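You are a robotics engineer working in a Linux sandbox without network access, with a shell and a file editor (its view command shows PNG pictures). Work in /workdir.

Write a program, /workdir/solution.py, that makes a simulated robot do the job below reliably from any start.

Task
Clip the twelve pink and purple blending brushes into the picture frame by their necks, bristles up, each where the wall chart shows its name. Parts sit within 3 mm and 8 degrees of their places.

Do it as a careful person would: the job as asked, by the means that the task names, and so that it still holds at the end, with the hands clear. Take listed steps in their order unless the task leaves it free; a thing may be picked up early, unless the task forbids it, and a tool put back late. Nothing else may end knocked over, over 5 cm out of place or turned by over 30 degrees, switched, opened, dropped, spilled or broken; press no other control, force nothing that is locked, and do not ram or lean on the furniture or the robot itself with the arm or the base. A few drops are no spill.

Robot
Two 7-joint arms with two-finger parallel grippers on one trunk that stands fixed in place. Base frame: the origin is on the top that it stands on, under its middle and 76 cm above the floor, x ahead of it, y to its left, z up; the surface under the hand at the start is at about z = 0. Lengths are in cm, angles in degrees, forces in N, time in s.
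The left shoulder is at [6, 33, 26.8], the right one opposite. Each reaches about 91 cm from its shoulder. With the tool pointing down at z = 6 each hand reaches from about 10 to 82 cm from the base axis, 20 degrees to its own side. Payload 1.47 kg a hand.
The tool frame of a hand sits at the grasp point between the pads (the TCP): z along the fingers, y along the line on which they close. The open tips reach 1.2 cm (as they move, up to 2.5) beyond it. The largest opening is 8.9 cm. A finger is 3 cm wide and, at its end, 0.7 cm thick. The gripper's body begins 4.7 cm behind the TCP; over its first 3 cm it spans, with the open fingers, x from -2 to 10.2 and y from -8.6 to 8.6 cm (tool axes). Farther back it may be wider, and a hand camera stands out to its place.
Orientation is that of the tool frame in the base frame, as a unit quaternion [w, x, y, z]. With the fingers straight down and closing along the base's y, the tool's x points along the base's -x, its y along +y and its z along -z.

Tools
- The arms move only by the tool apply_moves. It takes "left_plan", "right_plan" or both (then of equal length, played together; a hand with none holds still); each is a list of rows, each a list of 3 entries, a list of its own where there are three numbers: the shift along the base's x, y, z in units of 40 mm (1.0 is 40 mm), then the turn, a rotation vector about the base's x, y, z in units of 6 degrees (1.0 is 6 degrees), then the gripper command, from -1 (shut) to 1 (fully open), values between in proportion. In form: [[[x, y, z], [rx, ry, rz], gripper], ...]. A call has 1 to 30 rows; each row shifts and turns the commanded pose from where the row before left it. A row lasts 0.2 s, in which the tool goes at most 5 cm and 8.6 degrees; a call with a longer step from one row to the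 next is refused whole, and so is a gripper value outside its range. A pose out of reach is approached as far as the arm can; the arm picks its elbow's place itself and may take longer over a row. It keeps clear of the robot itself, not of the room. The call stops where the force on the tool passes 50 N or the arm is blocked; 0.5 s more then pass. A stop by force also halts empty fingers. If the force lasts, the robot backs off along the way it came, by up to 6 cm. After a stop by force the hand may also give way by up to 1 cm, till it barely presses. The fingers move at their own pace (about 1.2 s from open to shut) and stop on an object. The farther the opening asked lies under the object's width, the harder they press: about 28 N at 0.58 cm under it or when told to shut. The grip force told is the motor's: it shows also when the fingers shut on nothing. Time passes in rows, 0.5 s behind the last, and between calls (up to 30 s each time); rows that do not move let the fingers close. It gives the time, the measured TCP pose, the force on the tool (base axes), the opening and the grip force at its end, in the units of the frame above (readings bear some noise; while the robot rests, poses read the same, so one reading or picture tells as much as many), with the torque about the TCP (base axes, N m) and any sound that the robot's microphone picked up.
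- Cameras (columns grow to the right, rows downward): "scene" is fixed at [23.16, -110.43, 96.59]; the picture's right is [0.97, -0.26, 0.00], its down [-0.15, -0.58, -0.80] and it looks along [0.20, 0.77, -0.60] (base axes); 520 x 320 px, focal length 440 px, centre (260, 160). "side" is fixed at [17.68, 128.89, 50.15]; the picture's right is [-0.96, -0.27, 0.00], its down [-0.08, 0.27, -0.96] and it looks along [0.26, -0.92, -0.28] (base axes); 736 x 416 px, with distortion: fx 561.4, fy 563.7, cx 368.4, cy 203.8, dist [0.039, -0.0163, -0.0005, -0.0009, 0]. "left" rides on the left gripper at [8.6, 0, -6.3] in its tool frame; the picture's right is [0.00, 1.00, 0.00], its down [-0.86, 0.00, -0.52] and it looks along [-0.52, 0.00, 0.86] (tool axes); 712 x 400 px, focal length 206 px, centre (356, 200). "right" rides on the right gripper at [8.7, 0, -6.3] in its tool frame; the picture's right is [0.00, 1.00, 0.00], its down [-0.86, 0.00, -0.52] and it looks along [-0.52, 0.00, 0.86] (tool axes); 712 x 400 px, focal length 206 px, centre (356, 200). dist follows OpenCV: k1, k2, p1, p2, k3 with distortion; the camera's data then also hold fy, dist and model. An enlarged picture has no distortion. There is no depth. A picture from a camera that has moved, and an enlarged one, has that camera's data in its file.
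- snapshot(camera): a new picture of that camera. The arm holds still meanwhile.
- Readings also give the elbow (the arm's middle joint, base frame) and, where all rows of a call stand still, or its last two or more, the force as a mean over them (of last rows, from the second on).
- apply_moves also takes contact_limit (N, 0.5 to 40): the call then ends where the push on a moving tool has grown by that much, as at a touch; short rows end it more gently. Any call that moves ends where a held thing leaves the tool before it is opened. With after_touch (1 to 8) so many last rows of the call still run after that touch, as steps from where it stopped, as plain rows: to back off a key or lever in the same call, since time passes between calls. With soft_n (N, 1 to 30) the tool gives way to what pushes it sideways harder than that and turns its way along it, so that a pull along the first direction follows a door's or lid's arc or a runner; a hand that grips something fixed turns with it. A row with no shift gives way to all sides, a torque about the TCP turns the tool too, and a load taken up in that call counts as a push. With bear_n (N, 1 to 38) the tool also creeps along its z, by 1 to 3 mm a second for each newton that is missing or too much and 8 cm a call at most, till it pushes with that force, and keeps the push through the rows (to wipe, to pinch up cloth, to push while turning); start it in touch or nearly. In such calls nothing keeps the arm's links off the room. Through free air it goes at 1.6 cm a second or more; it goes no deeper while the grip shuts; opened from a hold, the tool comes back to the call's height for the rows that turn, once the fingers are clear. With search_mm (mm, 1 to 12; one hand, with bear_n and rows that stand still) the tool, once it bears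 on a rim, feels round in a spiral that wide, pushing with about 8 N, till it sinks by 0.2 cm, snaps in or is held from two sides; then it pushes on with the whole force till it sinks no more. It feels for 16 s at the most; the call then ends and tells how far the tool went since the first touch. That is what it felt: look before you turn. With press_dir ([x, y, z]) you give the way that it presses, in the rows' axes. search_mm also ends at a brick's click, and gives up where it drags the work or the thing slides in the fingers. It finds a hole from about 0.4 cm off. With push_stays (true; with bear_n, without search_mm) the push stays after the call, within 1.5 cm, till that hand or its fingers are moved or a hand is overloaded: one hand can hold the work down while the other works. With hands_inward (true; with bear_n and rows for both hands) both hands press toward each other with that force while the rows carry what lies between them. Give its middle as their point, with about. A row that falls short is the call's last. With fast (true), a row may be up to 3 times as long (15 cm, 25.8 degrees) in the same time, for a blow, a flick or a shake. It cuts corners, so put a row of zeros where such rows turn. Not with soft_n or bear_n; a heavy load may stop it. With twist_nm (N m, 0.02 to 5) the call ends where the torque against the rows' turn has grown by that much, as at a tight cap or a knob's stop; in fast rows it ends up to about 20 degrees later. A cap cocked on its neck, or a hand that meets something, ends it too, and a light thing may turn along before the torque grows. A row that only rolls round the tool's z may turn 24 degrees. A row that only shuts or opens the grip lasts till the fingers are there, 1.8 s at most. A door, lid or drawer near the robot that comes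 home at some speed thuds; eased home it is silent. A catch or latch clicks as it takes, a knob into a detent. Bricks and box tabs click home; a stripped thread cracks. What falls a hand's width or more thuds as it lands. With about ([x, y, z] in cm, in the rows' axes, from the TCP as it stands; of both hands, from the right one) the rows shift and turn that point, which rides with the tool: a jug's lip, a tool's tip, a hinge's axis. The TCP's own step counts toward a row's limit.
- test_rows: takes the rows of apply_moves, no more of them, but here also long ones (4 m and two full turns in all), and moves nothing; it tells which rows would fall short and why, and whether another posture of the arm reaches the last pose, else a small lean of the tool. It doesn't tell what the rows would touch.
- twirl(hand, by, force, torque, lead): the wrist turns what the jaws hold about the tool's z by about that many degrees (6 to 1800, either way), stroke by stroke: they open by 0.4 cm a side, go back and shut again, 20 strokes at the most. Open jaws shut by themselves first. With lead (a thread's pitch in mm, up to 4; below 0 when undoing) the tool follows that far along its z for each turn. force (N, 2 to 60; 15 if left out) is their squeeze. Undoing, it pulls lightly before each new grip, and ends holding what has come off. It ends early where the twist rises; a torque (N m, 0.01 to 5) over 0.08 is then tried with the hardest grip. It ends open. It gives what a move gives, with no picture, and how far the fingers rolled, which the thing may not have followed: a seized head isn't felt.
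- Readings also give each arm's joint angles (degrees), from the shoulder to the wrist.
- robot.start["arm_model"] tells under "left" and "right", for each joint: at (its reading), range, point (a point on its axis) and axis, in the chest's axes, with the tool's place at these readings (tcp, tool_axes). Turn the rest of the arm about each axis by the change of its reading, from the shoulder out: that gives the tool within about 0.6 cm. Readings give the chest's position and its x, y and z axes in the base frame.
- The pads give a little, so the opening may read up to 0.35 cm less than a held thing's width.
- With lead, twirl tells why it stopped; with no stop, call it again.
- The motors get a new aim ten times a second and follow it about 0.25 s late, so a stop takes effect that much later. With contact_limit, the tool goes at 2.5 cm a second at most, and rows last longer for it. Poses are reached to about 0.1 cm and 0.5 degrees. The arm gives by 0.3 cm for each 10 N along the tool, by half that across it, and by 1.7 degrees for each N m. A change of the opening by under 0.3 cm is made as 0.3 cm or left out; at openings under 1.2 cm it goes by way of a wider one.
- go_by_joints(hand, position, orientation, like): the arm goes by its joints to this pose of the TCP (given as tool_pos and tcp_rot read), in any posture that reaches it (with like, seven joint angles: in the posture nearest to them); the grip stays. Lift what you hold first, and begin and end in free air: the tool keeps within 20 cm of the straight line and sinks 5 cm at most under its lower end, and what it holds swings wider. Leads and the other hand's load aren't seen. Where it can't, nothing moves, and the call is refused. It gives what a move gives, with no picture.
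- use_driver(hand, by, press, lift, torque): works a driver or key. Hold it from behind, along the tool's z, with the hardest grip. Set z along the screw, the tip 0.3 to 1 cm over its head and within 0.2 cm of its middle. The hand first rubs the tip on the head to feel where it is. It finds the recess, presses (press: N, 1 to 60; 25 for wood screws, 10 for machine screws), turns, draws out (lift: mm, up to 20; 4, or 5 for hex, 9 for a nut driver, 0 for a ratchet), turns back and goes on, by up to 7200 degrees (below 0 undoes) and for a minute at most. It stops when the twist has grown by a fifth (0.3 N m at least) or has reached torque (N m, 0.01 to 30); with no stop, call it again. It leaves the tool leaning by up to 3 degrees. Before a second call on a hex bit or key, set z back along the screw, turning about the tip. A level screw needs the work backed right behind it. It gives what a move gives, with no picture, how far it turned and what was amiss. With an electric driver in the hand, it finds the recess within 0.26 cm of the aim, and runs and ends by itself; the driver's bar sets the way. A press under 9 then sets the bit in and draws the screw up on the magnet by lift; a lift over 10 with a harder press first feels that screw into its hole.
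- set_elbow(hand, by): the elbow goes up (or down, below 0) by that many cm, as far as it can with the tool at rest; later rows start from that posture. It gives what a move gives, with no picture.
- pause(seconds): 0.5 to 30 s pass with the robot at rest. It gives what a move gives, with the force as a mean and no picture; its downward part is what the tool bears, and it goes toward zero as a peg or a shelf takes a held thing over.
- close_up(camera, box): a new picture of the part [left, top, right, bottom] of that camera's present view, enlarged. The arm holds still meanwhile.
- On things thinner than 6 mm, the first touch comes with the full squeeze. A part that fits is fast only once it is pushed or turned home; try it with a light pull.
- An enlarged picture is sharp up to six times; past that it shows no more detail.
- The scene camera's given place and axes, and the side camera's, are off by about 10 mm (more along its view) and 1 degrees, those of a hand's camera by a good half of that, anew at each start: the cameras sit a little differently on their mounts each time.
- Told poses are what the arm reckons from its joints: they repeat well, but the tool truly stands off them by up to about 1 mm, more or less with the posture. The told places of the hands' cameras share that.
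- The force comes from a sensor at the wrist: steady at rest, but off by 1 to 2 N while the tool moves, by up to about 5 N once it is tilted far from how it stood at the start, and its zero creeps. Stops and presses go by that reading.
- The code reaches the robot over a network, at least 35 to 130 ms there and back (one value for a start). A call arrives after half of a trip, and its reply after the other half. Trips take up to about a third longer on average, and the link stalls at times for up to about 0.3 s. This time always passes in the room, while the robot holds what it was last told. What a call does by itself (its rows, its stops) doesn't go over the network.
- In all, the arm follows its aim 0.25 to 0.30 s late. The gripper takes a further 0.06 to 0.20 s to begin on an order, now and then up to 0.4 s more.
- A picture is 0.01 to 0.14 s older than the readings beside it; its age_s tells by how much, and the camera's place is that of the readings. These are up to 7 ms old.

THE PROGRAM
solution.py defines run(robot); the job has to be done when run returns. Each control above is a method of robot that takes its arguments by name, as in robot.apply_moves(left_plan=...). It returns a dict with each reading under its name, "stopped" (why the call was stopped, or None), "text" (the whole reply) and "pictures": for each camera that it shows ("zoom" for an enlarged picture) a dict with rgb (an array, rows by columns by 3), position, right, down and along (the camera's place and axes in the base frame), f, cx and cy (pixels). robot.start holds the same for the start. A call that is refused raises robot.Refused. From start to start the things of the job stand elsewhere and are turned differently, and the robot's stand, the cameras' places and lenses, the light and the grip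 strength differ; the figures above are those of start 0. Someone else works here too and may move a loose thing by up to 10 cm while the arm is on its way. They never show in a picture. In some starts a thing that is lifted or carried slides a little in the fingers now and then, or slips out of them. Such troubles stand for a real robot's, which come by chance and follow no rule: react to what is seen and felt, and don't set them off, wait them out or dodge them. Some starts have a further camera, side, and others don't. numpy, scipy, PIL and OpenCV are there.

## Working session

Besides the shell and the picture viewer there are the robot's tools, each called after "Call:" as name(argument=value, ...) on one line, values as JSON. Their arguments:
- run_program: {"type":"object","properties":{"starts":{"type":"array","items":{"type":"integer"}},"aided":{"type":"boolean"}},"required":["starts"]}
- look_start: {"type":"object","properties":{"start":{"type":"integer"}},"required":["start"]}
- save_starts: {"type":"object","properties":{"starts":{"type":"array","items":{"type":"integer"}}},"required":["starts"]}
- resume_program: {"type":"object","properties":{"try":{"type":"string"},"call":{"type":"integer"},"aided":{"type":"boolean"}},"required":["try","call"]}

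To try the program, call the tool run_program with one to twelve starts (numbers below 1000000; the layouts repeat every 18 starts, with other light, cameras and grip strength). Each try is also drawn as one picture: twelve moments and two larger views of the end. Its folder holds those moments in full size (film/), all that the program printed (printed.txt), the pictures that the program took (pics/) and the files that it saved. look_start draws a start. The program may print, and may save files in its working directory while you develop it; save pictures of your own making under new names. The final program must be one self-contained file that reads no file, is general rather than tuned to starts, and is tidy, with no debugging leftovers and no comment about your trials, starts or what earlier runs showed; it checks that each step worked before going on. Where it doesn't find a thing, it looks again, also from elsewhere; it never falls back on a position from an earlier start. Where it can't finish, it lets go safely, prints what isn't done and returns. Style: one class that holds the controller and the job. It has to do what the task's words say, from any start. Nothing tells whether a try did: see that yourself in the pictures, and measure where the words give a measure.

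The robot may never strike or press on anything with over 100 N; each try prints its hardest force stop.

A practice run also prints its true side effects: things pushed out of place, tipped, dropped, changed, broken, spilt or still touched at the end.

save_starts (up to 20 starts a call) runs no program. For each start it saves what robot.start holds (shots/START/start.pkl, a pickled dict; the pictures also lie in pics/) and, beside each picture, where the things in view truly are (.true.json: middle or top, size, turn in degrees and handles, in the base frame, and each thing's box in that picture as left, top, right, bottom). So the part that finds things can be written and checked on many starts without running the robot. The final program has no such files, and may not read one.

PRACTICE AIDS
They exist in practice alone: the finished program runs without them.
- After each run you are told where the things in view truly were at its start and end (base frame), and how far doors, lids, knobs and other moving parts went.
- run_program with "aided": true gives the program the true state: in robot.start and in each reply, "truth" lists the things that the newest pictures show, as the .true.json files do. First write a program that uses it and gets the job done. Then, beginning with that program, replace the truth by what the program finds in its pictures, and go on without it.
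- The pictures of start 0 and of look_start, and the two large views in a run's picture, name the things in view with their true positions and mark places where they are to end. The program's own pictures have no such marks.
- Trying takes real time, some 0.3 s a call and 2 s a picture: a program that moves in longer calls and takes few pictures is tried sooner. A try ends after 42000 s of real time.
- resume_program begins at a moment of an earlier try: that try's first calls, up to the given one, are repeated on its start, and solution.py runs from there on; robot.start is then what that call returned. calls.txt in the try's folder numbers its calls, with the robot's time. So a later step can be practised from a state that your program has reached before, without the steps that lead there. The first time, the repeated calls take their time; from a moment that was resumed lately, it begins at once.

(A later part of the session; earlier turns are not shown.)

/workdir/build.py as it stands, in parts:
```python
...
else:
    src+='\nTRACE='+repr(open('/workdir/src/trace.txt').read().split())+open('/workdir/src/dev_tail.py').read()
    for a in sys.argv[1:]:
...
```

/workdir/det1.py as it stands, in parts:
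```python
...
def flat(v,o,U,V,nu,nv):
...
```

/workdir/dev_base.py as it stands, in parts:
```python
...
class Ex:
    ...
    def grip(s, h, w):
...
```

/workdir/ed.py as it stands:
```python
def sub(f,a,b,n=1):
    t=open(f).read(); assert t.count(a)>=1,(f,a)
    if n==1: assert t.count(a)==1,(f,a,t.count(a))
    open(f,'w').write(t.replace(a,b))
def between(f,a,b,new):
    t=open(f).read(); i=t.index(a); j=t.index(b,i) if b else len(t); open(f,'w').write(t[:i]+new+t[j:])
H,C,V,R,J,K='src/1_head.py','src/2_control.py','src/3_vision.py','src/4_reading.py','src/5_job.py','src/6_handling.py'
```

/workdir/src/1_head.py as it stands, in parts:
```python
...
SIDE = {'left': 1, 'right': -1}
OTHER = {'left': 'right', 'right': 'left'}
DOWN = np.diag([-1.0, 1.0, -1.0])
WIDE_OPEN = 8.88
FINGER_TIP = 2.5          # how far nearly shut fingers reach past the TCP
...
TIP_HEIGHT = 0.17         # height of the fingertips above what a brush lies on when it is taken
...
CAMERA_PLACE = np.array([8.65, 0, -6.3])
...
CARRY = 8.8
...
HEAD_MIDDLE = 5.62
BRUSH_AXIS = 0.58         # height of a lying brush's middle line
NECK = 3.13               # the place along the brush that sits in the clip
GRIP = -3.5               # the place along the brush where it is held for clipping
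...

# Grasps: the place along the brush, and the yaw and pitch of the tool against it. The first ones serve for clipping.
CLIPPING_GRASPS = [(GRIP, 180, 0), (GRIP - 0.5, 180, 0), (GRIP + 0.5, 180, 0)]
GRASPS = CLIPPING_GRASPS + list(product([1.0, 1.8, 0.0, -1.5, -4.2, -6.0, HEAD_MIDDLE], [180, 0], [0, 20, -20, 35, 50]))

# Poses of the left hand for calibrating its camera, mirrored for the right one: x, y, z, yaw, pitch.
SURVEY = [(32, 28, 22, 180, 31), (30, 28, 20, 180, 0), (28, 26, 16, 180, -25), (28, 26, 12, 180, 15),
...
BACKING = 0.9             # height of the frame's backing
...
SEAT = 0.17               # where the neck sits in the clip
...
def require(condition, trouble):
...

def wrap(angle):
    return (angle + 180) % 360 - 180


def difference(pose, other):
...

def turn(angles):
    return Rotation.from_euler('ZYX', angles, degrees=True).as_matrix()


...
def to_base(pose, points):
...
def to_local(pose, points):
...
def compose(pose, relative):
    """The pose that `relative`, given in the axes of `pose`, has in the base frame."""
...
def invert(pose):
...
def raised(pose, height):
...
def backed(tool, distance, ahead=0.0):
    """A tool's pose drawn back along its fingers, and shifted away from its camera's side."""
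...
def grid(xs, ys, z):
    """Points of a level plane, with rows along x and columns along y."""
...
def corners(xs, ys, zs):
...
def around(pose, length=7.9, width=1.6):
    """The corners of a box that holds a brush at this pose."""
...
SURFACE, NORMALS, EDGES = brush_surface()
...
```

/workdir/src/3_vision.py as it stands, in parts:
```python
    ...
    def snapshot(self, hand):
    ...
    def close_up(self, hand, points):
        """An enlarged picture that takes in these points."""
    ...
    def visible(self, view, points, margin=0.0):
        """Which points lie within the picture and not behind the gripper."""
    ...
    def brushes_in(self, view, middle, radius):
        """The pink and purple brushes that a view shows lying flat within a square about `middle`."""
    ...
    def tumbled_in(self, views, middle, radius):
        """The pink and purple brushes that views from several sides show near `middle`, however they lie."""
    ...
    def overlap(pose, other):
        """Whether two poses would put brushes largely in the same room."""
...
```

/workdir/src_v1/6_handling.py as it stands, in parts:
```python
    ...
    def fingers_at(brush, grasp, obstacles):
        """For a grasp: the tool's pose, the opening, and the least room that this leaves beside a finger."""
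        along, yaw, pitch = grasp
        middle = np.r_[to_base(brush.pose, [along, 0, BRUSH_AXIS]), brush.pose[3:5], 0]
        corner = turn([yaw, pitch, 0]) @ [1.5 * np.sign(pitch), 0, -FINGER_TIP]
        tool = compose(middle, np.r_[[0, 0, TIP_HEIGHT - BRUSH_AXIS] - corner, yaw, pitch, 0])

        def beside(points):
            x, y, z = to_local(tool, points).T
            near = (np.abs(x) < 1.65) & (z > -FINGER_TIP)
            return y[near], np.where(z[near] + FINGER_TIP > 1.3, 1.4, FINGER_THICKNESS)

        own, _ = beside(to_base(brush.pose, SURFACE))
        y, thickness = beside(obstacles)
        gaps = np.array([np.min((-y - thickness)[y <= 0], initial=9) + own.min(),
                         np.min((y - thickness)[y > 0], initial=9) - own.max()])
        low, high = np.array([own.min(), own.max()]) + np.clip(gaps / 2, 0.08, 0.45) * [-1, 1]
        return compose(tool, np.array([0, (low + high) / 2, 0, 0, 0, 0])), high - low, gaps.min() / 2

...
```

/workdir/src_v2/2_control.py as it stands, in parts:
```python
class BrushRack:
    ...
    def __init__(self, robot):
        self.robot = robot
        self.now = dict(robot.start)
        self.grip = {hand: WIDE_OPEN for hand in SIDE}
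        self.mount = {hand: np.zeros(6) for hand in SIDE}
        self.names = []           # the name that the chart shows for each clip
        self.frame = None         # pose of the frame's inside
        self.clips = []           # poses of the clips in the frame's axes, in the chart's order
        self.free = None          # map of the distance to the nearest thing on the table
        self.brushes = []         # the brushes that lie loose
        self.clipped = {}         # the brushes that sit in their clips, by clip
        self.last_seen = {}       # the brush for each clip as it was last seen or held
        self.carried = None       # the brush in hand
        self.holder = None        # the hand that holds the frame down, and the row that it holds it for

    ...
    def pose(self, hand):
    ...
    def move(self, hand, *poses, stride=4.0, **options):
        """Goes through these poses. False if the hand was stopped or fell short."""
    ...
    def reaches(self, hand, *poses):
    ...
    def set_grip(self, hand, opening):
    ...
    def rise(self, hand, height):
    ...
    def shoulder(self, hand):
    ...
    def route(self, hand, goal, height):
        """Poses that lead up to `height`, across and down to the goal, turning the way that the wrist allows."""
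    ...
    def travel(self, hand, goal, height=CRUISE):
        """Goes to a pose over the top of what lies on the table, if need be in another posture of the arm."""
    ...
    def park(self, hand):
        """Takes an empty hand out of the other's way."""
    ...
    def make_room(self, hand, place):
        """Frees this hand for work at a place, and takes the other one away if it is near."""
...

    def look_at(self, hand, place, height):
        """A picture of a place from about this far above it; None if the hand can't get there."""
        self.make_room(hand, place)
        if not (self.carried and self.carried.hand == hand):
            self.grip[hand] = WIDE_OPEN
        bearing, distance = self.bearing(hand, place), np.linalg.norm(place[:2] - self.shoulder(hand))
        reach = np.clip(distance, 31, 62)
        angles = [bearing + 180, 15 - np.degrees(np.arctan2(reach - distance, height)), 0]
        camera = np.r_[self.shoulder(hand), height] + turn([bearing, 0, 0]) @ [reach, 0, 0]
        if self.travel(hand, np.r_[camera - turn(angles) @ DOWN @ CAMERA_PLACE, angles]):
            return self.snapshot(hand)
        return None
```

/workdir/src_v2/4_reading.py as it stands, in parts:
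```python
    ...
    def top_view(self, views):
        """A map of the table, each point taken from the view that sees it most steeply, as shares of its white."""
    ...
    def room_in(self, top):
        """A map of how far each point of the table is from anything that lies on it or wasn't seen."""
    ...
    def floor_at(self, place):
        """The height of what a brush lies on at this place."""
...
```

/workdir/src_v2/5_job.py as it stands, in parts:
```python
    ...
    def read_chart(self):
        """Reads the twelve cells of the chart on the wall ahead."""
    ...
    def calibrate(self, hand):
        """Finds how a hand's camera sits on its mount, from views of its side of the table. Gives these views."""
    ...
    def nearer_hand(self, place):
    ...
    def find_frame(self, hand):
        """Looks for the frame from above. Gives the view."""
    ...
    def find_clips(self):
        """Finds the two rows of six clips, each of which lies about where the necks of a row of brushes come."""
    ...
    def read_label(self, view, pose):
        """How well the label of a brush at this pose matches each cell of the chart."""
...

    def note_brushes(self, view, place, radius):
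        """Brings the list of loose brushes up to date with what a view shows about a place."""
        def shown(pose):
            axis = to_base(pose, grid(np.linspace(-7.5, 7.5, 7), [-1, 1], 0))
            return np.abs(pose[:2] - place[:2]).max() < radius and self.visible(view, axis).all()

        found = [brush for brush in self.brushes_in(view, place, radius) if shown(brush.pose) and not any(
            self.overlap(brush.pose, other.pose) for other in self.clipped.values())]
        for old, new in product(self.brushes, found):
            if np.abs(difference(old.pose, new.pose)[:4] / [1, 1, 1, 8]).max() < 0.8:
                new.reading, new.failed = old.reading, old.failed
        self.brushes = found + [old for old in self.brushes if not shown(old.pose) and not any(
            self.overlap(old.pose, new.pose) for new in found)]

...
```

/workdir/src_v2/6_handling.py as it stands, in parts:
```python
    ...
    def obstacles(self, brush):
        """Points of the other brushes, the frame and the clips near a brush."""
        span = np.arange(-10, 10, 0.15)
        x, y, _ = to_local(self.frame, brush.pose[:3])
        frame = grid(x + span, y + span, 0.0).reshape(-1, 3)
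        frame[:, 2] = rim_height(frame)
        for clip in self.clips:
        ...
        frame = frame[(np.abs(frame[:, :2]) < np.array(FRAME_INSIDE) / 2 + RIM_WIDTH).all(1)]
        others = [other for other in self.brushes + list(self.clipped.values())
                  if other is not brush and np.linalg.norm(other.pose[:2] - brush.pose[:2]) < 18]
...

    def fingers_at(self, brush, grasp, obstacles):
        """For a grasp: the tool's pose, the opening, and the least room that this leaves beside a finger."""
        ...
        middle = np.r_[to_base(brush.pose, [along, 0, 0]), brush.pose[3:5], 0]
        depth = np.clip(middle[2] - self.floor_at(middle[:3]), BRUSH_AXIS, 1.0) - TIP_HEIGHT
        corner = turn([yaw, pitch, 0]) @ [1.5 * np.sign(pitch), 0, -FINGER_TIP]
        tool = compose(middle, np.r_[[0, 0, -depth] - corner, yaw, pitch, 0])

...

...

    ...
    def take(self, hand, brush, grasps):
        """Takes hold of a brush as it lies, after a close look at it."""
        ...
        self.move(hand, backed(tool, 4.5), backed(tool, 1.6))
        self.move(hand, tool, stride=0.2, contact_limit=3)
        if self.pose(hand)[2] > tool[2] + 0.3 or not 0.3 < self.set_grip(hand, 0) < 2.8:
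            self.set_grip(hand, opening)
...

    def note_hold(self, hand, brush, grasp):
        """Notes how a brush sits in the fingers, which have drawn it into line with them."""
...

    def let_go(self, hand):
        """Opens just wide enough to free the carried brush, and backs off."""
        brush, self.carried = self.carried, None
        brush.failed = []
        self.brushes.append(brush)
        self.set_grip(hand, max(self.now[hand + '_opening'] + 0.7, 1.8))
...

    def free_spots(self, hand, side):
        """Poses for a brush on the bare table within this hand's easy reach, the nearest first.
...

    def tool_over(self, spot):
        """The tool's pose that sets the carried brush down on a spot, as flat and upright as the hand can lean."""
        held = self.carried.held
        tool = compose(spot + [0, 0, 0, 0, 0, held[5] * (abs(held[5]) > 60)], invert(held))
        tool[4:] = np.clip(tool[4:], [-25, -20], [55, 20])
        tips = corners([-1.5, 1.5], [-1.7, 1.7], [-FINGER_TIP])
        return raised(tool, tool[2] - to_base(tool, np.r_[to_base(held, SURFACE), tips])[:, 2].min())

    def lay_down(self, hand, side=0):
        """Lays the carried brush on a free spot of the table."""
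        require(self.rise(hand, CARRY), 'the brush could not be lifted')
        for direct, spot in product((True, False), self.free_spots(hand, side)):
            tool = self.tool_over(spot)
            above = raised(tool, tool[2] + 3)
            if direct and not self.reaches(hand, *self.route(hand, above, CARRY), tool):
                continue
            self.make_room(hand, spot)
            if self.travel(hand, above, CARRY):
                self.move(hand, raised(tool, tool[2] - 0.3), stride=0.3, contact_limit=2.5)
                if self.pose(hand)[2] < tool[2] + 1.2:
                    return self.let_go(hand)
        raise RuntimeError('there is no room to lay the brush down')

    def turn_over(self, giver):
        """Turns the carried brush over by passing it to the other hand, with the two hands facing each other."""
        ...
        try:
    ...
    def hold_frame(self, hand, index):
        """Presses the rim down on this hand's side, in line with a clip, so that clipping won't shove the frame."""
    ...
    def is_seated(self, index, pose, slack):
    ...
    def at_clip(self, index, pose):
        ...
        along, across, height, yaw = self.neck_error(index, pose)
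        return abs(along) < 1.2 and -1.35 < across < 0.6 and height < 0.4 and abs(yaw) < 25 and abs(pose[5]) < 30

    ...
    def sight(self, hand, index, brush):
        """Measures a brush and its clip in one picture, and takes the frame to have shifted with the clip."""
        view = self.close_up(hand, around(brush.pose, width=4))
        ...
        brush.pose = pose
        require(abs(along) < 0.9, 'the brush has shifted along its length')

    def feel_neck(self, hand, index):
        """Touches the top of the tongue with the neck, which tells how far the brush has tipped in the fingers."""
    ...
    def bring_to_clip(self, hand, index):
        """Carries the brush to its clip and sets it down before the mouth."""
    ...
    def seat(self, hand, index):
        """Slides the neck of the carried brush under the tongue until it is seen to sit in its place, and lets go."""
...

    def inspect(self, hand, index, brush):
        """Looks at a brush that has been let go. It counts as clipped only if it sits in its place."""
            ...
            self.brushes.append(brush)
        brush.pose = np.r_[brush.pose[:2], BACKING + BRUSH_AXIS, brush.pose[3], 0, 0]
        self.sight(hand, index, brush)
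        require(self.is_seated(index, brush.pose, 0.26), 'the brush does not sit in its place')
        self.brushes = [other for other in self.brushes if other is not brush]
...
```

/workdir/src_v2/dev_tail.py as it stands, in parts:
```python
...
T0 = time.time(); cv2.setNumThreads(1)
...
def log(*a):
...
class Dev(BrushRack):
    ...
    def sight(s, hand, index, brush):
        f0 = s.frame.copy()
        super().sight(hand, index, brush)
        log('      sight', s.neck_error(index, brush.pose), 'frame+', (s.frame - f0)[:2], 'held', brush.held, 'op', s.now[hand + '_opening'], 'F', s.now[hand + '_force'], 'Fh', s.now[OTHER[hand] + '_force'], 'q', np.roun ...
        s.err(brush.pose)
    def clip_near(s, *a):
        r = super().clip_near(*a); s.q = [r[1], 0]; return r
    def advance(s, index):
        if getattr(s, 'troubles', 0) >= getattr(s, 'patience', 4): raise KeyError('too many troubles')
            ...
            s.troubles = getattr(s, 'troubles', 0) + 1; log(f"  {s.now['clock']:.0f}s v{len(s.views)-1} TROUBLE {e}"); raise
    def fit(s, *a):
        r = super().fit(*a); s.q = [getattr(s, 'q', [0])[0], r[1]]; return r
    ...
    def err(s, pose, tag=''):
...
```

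```bash
cd /workdir && python - <<'E'
from ed import *
sub(C,"        self.clipped = {}         # the brushes that sit in their clips, by clip\n","        self.legible = 1.0        # the likeness to a name that a label has when it gives that name\n        self.clipped = set()      # the clips whose brushes sit in them\n")
between(C,"    def look_at(self, hand, place, height):",None,'''    def go_above(self, hand, place, height):
        """Brings a hand's camera to about this far above a place. False if it can't get there."""
        self.make_room(hand, place)
        self.grip[hand] = WIDE_OPEN
        bearing, distance = self.bearing(hand, place), np.linalg.norm(place[:2] - self.shoulder(hand))
        reach = np.clip(distance, 31, 62)
        angles = [bearing + 180, 15 - np.degrees(np.arctan2(reach - distance, height)), 0]
        camera = np.r_[self.shoulder(hand), height] + turn([bearing, 0, 0]) @ [reach, 0, 0]
        return self.travel(hand, np.r_[camera - turn(angles) @ DOWN @ CAMERA_PLACE, angles])

    def look_at(self, hand, place, height):
        return self.snapshot(hand) if self.go_above(hand, place, height) else None

''')
sub(H,"def turn(angles):",'''def same_place(pose, other):
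    return (np.abs(difference(pose, other)[[0, 1, 3]]) < [0.8, 0.8, 6]).all()


def turn(angles):''')
between(J,"    def note_brushes(self, view, place, radius):",None,'''    def name_of(self, brush):
        """The cell of the chart whose name a brush's label gives; None if it gives none clearly."""
        if brush.reading is None:
            return None
        second, best = np.sort(brush.reading)[-2:]
        return int(brush.reading.argmax()) if best > min(self.legible, max(second + 0.13, 0.55)) else None

    def named(self, index):
        """The loose brush whose label gives the name in this cell of the chart."""
        brushes = [brush for brush in self.brushes if self.name_of(brush) == index]
        return max(brushes, key=lambda brush: brush.reading[index], default=None)

    def seated_pose(self, index):
        return compose(compose(self.frame, self.clips[index]), np.array([-NECK, SEAT, BRUSH_AXIS, 0, 0, 0]))

    def note_brushes(self, view, place, radius):
        """Brings the list of loose brushes up to date with what a view shows about a place."""
        def shown(pose):
            axis = to_base(pose, grid(np.linspace(-7.5, 7.5, 7), [-1, 1], 0))
            return np.abs(pose[:2] - place[:2]).max() < radius and self.visible(view, axis).all()

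        found = [brush for brush in self.brushes_in(view, place, radius) if shown(brush.pose) and not any(
            self.overlap(brush.pose, self.seated_pose(index)) for index in self.clipped)]
        for old, new in product(self.brushes, found):
            if same_place(old.pose, new.pose):
                new.reading, new.failed = old.reading, old.failed
        self.brushes = found + [old for old in self.brushes if not shown(old.pose) and not any(
            self.overlap(old.pose, new.pose) for new in found)]

    def look_around(self, place, height, radius=14):
        """Looks for brushes that lie flat about a place, and reads the labels of those that are new."""
        hand = self.nearer_hand(place)
        view = self.look_at(hand, place, height)
        if view is None:
            return None
        self.note_brushes(view, place, radius)
        for brush in self.brushes:
            if brush.reading is None and np.abs(brush.pose[:2] - place[:2]).max() < radius:
                label = to_base(brush.pose, corners([-7.5, 0.5], [-1, 1], [0.4]))
                if self.visible(view, label).all():
                    brush.reading = self.read_label(self.close_up(hand, label), brush.pose)
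        return view

    def prepare(self):
        self.read_chart()
        views = self.calibrate('right') + self.calibrate('left')
        views.append(self.find_frame('right'))
        self.find_clips()
        for side, x in product(SIDE.values(), (-9, -25)):
            views.append(self.look_around(self.frame[:2] + [x, 31 * side], 28))
        self.free = self.room_in(self.top_view([view for view in views if view]))
        readings = [brush.reading for brush in self.brushes if brush.reading is not None]
        self.legible = max(0.84 * np.median(np.max(readings, 0)), 0.6) if readings else 0.64
        self.last_seen = [self.named(index) for index in range(len(self.clips))]

    # ---------------------------------------------------------------- looking for a brush

    def follow(self, index, place, height):
        """Looks about a place for a clip's brush, and moves on till it lies flat in the middle of the view."""
        for _ in range(4):
            self.look_around(place, height)
            brush = self.named(index)
            if brush is None or (height < 25 and np.linalg.norm(brush.pose[:2] - place[:2]) < 3):
                return brush
            place, height = brush.pose, 22
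        return None

    def examine(self, place, points, height, radius):
        """The brushes about a place, however they lie, from close-ups of these points from three sides."""
        hand, views = self.nearer_hand(place), []
        for offset in np.array([[2, 8, 0], [-6, 0, 0], [2, -8, 0]]) @ turn([self.bearing(hand, place), 0, 0]).T:
            if self.go_above(hand, place[:2] + offset[:2], height):
                views.append(self.close_up(hand, points))
        return self.tumbled_in(views, place, radius) if len(views) > 1 else []

    def lies_flat(self, pose):
        return abs(pose[2] - self.floor_at(pose[:3]) - BRUSH_AXIS) < 0.3 and abs(pose[4]) < 2 and abs(pose[5]) < 15

    def search(self, index, place):
        """Looks about a place for a clip's brush that may have tumbled, going by its colour if its label is hidden."""
        def unlike(brush):
            change = brush.colour - self.last_seen[index].colour
            return np.linalg.norm(change - 0.6 * change.mean())

        def likely(brushes):
            others = [self.seated_pose(other) for other in self.clipped] + [
                brush.pose for brush in self.brushes if self.name_of(brush) not in (index, None)]
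            brushes = [b for b in brushes if unlike(b) < 0.7 and not any(same_place(b.pose, pose) for pose in others)]
            return sorted(brushes, key=lambda brush: unlike(brush) - 2 * brush.quality)

        area = corners(place[0] + np.array([-15, 15]), place[1] + np.array([-15, 15]), [1])
        for rough in likely(self.examine(place, area, 24, 14))[:3]:
            for brush in likely(self.examine(rough.pose, around(rough.pose, 9.5, 4), 19, 3))[:1]:
                if self.lies_flat(brush.pose) or self.at_clip(index, brush.pose):
                    brush = self.follow(index, brush.pose, 22)
                if brush and brush.quality > 0.4:
                    same = [old for old in self.brushes if same_place(old.pose, brush.pose)]
                    brush.failed = [grasp for old in same for grasp in old.failed]
                    self.brushes = without(self.brushes, *same) + [brush]
                    return brush
        return None

    def find(self, index, doubtful):
        """The brush that belongs in a clip, freshly seen. `doubtful` tells that it may no longer lie flat."""
        last = self.last_seen[index] = self.named(index) or self.last_seen[index]
        start = (last.pose if last else self.frame)[:2]
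        brush = None if doubtful else self.follow(index, start, 22) or self.follow(index, start, 30)
        for other in self.brushes:
            if not brush and self.name_of(other) is None:
                other.reading = None
        places = corners([24, 38, 52], [-44, -22, 0, 22, 44], [0])[:, :2]
        for place in [start, *sorted(places, key=lambda place: np.linalg.norm(place - start))]:
            if not brush and last and np.linalg.norm(place - start) < 24:
                brush = self.search(index, place)
            brush = brush or self.follow(index, place, 30)
        require(brush, 'the brush was not found')
        self.last_seen[index] = brush
        return brush

''')
sub(C,"self.last_seen = {}       #","self.last_seen = []       #")
sub(H,"def wrap(angle):",'''def without(things, *these):
    return [thing for thing in things if not any(thing is this for this in these)]


def wrap(angle):''')
# ---- handling
between(K,"        others = [other for other in self.brushes + list","    def fingers_at",'''        others = [other.pose for other in without(self.brushes, brush)] + [self.seated_pose(k) for k in self.clipped]
        return np.vstack([to_base(self.frame, frame)] + [
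            to_base(pose, SURFACE) for pose in others if np.linalg.norm(pose[:2] - brush.pose[:2]) < 18])

''')
sub(K,"        depth = np.clip(middle[2] - self.floor_at(middle[:3]), BRUSH_AXIS, 1.0) - TIP_HEIGHT\n","")
sub(K,"np.r_[[0, 0, -depth] - corner, yaw, pitch, 0]","np.r_[[0, 0, TIP_HEIGHT - BRUSH_AXIS] - corner, yaw, pitch, 0]")
between(K,"        self.move(hand, tool, stride=0.2, contact_limit=3)\n        if self.pose(hand)[2] > tool[2] + 0.3","    def note_hold",'''        if not self.move(hand, backed(tool, -0.35 * brush.tumbled), stride=0.2, contact_limit=3):
            self.move(hand, backed(self.pose(hand), 0.1))
        if self.pose(hand)[2] > tool[2] + 0.35 or not 0.3 < self.set_grip(hand, 0) < 2.8:
            self.set_grip(hand, opening)
            self.move(hand, backed(tool, 4.5))
            raise RuntimeError('the fingers did not get the brush')
        self.brushes = without(self.brushes, brush)
        brush.origin = np.r_[brush.pose[:2], brush.pose[2] - BRUSH_AXIS, brush.pose[3], 0, 0]
        self.note_hold(hand, brush, grasp)

''')
sub(K,"        brush.failed = []\n        self.brushes.append(brush)","        brush.reading, brush.failed = None, []\n        self.brushes.append(brush)")
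between(K,"    def tool_over(self, spot):","    def turn_over",'''    def tool_over(self, spot):
        """The tool's pose that sets the carried brush down on a spot, as flat and upright as the hand can lean."""
        held = self.carried.held
        tool = compose(spot + [0, 0, 0, 0, 0, held[5] - np.clip(held[5], -30, 30)], invert(held))
        tool[4:] = np.clip(tool[4:], [-25, -30], [55, 30])
        tips = corners([-1.5, 1.5], [-1.7, 1.7], [-FINGER_TIP])
        return raised(tool, spot[2] + tool[2] - to_base(tool, np.r_[to_base(held, SURFACE), tips])[:, 2].min())

    def lay_down(self, hand, side=0):
        """Lays the carried brush on a free spot of the table, or failing that back where it lay."""
        require(self.rise(hand, CARRY), 'the brush could not be lifted')
        for direct, spot in [*product((True, False), self.free_spots(hand, side)), (False, self.carried.origin)]:
            tool = self.tool_over(spot)
            above = raised(tool, tool[2] + 3)
            if direct and not self.reaches(hand, *self.route(hand, above, CARRY), tool):
                continue
            self.make_room(hand, spot)
            if self.travel(hand, above, CARRY):
                self.move(hand, raised(tool, tool[2] - 0.3), stride=0.3, contact_limit=4)
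                if self.pose(hand)[2] < tool[2] + 1.2:
                    return self.let_go(hand)
        raise RuntimeError('there is no room to lay the brush down')

''')
sub(K,"return abs(along) < 1.2 and -1.35","return -1.2 < along < 3.5 and -1.35")
between(K,"    def inspect(self, hand, index, brush):",None,'''    def inspect(self, hand, index, slack):
        """Looks at a brush that has been let go in a clip. It counts as clipped only if it sits in its place."""
        brush = self.last_seen[index]
        brush.pose = self.seated_pose(index)
        self.clipped.discard(index)
        self.brushes = without(self.brushes, brush) + [brush]
        self.sight(hand, index, brush)
        require(self.is_seated(index, brush.pose, slack), 'the brush does not sit in its place')
        self.brushes = without(self.brushes, brush)
        self.clipped.add(index)

    # ---------------------------------------------------------------- the job

    def hand_at(self, place):
        """The hand on whose side of the frame's middle a place is."""
        return 'left' if to_local(self.frame, place[:3])[1] > 0 else 'right'

    def advance(self, index, brush):
        """Clips a brush in if it lies handy for that, or else lays it so that it does."""
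        y = self.clips[index][1]
        side = np.sign(y) * (abs(y) > 6.5)       # an outer clip leaves only one hand room to hold the frame
        hand, at_clip = self.hand_at(brush.pose), self.at_clip(index, brush.pose)
        direct = SIDE[hand] != -side and not brush.tumbled
        if direct:
            self.hold_frame(OTHER[hand], index)
        else:
            self.make_room(hand, brush.pose)
        self.take(hand, brush, CLIPPING_GRASPS if at_clip else UNEVEN_GRASPS if brush.tumbled else GRASPS)
        if direct and brush.grasp in CLIPPING_GRASPS:
            require(at_clip or self.now[hand + '_opening'] > 1.6, 'the brush does not lie flat in the fingers')
            if not at_clip:
                self.bring_to_clip(hand, index)
            self.seat(hand, index)
            self.inspect(hand, index, 0.26)
        else:
            if abs(brush.held[5]) > 115 and brush.grasp[2] == 0:
                self.turn_over(hand)
            self.lay_down(brush.hand, side)

    def fill(self, index):
        """Works at one clip until its brush sits in it, or too many attempts have gone by."""
        doubtful, brush = False, None
        for _ in range(12):
            try:
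                if self.carried:
                    self.lay_down(self.carried.hand)
                brush = None
                brush = self.find(index, doubtful)
                self.advance(index, brush)
                doubtful = abs(brush.pose[5]) > 20
            except (RuntimeError, self.robot.Refused) as trouble:
                print(f'Clip {index + 1}: {trouble}.')
                doubtful = True
            if index in self.clipped or not (brush or self.carried):
                return

    def check_all(self):
        """Looks over all the clipped brushes once more, three at a time."""
        self.find_frame('right')
        for first in range(0, len(self.clips), 3):
            place = to_base(self.seated_pose(first + 1), [NECK, 0, 0])
            hand = self.hand_at(place)
            self.go_above(hand, place, 19)
            for index in sorted(self.clipped & set(range(first, first + 3))):
                try:
                    self.inspect(hand, index, 0.32)
                except RuntimeError as trouble:
                    print(f'Clip {index + 1}: {trouble}.')

    def fill_all(self):
        """Fills each row from left to right, so that the room before each mouth is free, with few changes of hands."""
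        rows, hand = [[k for k in range(first, first + 6) if k not in self.clipped] for first in (0, 6)], 'left'

        def hand_for(row):
            brush = self.named(row[0])
            return self.hand_at(brush.pose) if brush else None

        while any(rows):
            row = max(filter(None, rows), key=lambda row: hand_for(row) == hand)
            hand = hand_for(row)
            self.fill(row.pop(0))

    def finish(self):
        """Lets go of what is still held, takes the hands away and tells what isn't done."""
        if self.carried:
            hand = self.carried.hand
            self.move(hand, raised(self.pose(hand), FINGER_TIP), stride=0.3, contact_limit=4)
            self.let_go(hand)
        for hand in SIDE:
            self.park(hand)

    def run(self):
        try:
            self.prepare()
            for _ in range(3):
                self.fill_all()
                self.check_all()
                if len(self.clipped) == len(self.clips):
                    break
        except (RuntimeError, self.robot.Refused) as trouble:
            print(f'Stopped early: {trouble}.')
        try:
            self.finish()
        except (RuntimeError, self.robot.Refused) as trouble:
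            print(f'The hands may not be clear: {trouble}.')
        missing = [index + 1 for index in range(12) if index not in self.clipped]
        print(f'Not done: clips {missing}.' if missing else 'All twelve brushes are clipped in.')
''')
between(H,"# Grasps: the place","# Poses of the left",'''# Grasps: the place along the brush, and the yaw and pitch of the tool against it.
CLIPPING_GRASPS = [(GRIP, 180, 0), (GRIP - 0.5, 180, 0), (GRIP + 0.5, 180, 0)]
OTHER_GRASPS = list(product([1.0, 1.8, 0.0, -1.5, -4.2, -6.0, HEAD_MIDDLE], [180, 0], [0, 20, -20, 35, 50]))

''')
sub(K,"CLIPPING_GRASPS if at_clip else UNEVEN_GRASPS if brush.tumbled else GRASPS","CLIPPING_GRASPS * (not brush.tumbled) + OTHER_GRASPS * (not at_clip)")
E
grep -n "along, yaw, pitch = grasp" -A4 src/6_handling.py | sed -n 8,20p
```

```text
41-            cost = 0.1 * abs(along - GRIP) if grasp in CLIPPING_GRASPS else (
42-                1 + 0.05 * abs(along) + 0.02 * abs(pitch) + 0.1 * (yaw == 0))
43-            cost += 2 * max(0.3 - room, 0) + 10 * (room < 0.1) + 20 * brush.failed.count(grasp)
44-            options.append((cost, grasp, tool))
```

```bash
cd /workdir && python - <<'E'
from ed import *
between(K,"    def fill(self, index):","    def check_all",'''    def fill(self, index):
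        """Works at one clip until its brush sits in it, or too many attempts have gone by."""
        doubtful = False
        for _ in range(14):
            try:
                if self.carried:
                    self.lay_down(self.carried.hand)
                brush = self.find(index, doubtful)
                if brush is None:
                    print(f'Clip {index + 1}: its brush was not found.')
                    return
                self.advance(index, brush)
                doubtful = abs(brush.pose[5]) > 20
            except (RuntimeError, self.robot.Refused) as trouble:
                print(f'Clip {index + 1}: {trouble}.')
                doubtful = True
            if index in self.clipped:
                return

''')
sub(J,'''        require(brush, 'the brush was not found')
        self.last_seen[index] = brush
''','''        self.last_seen[index] = brush or last
''')
sub(J,"freshly seen. `doubtful` tells that it may no longer lie flat.","freshly seen, or None. If `doubtful`, it may no longer lie flat.")
sub(K,'''        brush.pose = self.seated_pose(index)
        self.clipped.discard(index)
''','''        brush.pose = np.r_[brush.pose[:2], BACKING + BRUSH_AXIS, brush.pose[3], 0, 0]
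        self.clipped.discard(index)
''')
sub(K,'''        self.sight(hand, index, brush)
        require(self.is_seated(index, brush.pose, slack), 'the brush does not sit in its place')''','''        seen = self.sight(hand, index, brush) > 0.3
        require(seen and self.is_seated(index, brush.pose, slack), 'the brush does not sit in its place')''')
sub(K,'''"""Measures a brush and its clip in one picture, and takes the frame to have shifted with the clip."""''','''"""Measures a brush and its clip in one picture, and shifts the frame with the clip. Gives how well it fits."""''')
sub(K,"        require(abs(along) < 0.9, 'the brush has shifted along its length')\n","        require(abs(along) < 0.9, 'the brush has shifted along its length')\n        return quality\n")
between(K,"    def check_all(self):","    def fill_all",'''    def check_all(self):
        """Looks over all the clipped brushes once more, three at a time."""
        self.find_frame('right')
        for first in range(0, len(self.clips), 3):
            place = self.seated_pose(first + 1)
            hand = self.hand_at(place)
            require(self.go_above(hand, place, 19), 'the frame could not be looked over')
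            for index in sorted(self.clipped & set(range(first, first + 3))):
                self.last_seen[index].pose = self.seated_pose(index)
                self.attempt(f'Clip {index + 1}', self.inspect, hand, index, 0.32)

''')
between(K,"    def finish(self):",None,'''    def do_job(self):
        self.prepare()
        for _ in range(3):
            self.fill_all()
            self.check_all()
            if len(self.clipped) == len(self.clips):
                return

    def set_down_here(self):
        """Lowers the carried brush until it touches something, and lets go of it."""
        hand = self.carried.hand
        self.move(hand, raised(self.pose(hand), FINGER_TIP), stride=0.3, contact_limit=4)
        self.let_go(hand)

    def attempt(self, topic, step, *arguments):
        """Takes a step, and tells what went wrong if it fails."""
        try:
            step(*arguments)
        except (RuntimeError, self.robot.Refused) as trouble:
            print(f'{topic}: {trouble}.')

    def run(self):
        self.attempt('Stopped early', self.do_job)
        if self.carried:
            self.attempt('Letting go', self.set_down_here)
        for hand in SIDE:
            self.attempt(f'The {hand} hand is not clear', self.park, hand)
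        missing = [index + 1 for index in range(12) if index not in self.clipped]
        print(f'Not done: clips {missing}.' if missing else 'All twelve brushes are clipped in.')
''')
D='src/dev_tail.py'
sub(D,'''        super().sight(hand, index, brush)
''','''        q = super().sight(hand, index, brush)
''')
sub(D,"        s.err(brush.pose)\n","        s.err(brush.pose); return q\n")
between(D,"    def advance(s, index):","    def fit(s",'''    def advance(s, index, brush):
        if getattr(s, 'troubles', 0) >= getattr(s, 'patience', 25): raise KeyError('too many troubles')
        try: super().advance(index, brush)
        except RuntimeError as e:
            s.troubles = getattr(s, 'troubles', 0) + 1; log(f"  {s.now['clock']:.0f}s v{len(s.views)-1} TROUBLE {e}"); raise
    def fill(s, index):
        super().fill(index)
        log(f"{s.now['clock']:.0f}s [{time.time() - T0:.0f}] v{len(s.views) - 1} FILL {index} {index in s.clipped} frame", s.frame)
    def examine(s, place, points, height, radius):
        r = super().examine(place, points, height, radius)
        log(f"    {s.now['clock']:.0f}s v{len(s.views)-1} examine", place[:2], radius, [(b.pose.round(1).tolist(), round(float(b.quality), 2)) for b in r if radius < 5 or not s.lies_flat(b.pose) and b.quality > 0.4])
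        if radius < 5:
            for b in r: s.err(b.pose, 'exam')
        return r
''')
open('src/trace.txt','w').write('lay_down turn_over search check_all')
open('tmp/inject.py','w').write('''
_call = Dev.call
def _inject(s, name, **kw):
    if not hasattr(s, 'rng'): s.rng = np.random.default_rng(int(abs(s.robot.start['pictures']['scene']['position'][0]) * 1000)); s.drops = 0
    b = s.carried
    if b and name == 'apply_moves' and 'contact_limit' not in kw and sys._getframe(2).f_code.co_name == 'travel' or b and name == 'apply_moves' and sys._getframe(3).f_code.co_name == 'travel':
        plan = kw.get(b.hand + '_plan')
        if plan and len(plan) > 4 and s.drops < 7 and s.rng.random() < 0.4:
            k = int(s.rng.integers(1, len(plan) - 2)); s.drops += 1
            s.carried = None; g = 2 * (s.now[b.hand + '_opening'] + 1.2) / WIDE_OPEN - 1
            _call(s, name, **{b.hand + '_plan': plan[:k] + [r[:2] + [g] for r in plan[k:k + 3]]})
            b.pose = compose(s.pose(b.hand), b.held); s.grip[b.hand] = 3.0
            log('   INJECT', s.now['clock'], b.pose)
            raise RuntimeError('the brush slipped (injected)')
    return _call(s, name, **kw)
Dev.call = _inject
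''')
E
python build.py tmp/inject.py
```

```text
1590 lines
missing: set()
undefined __class__ g
```

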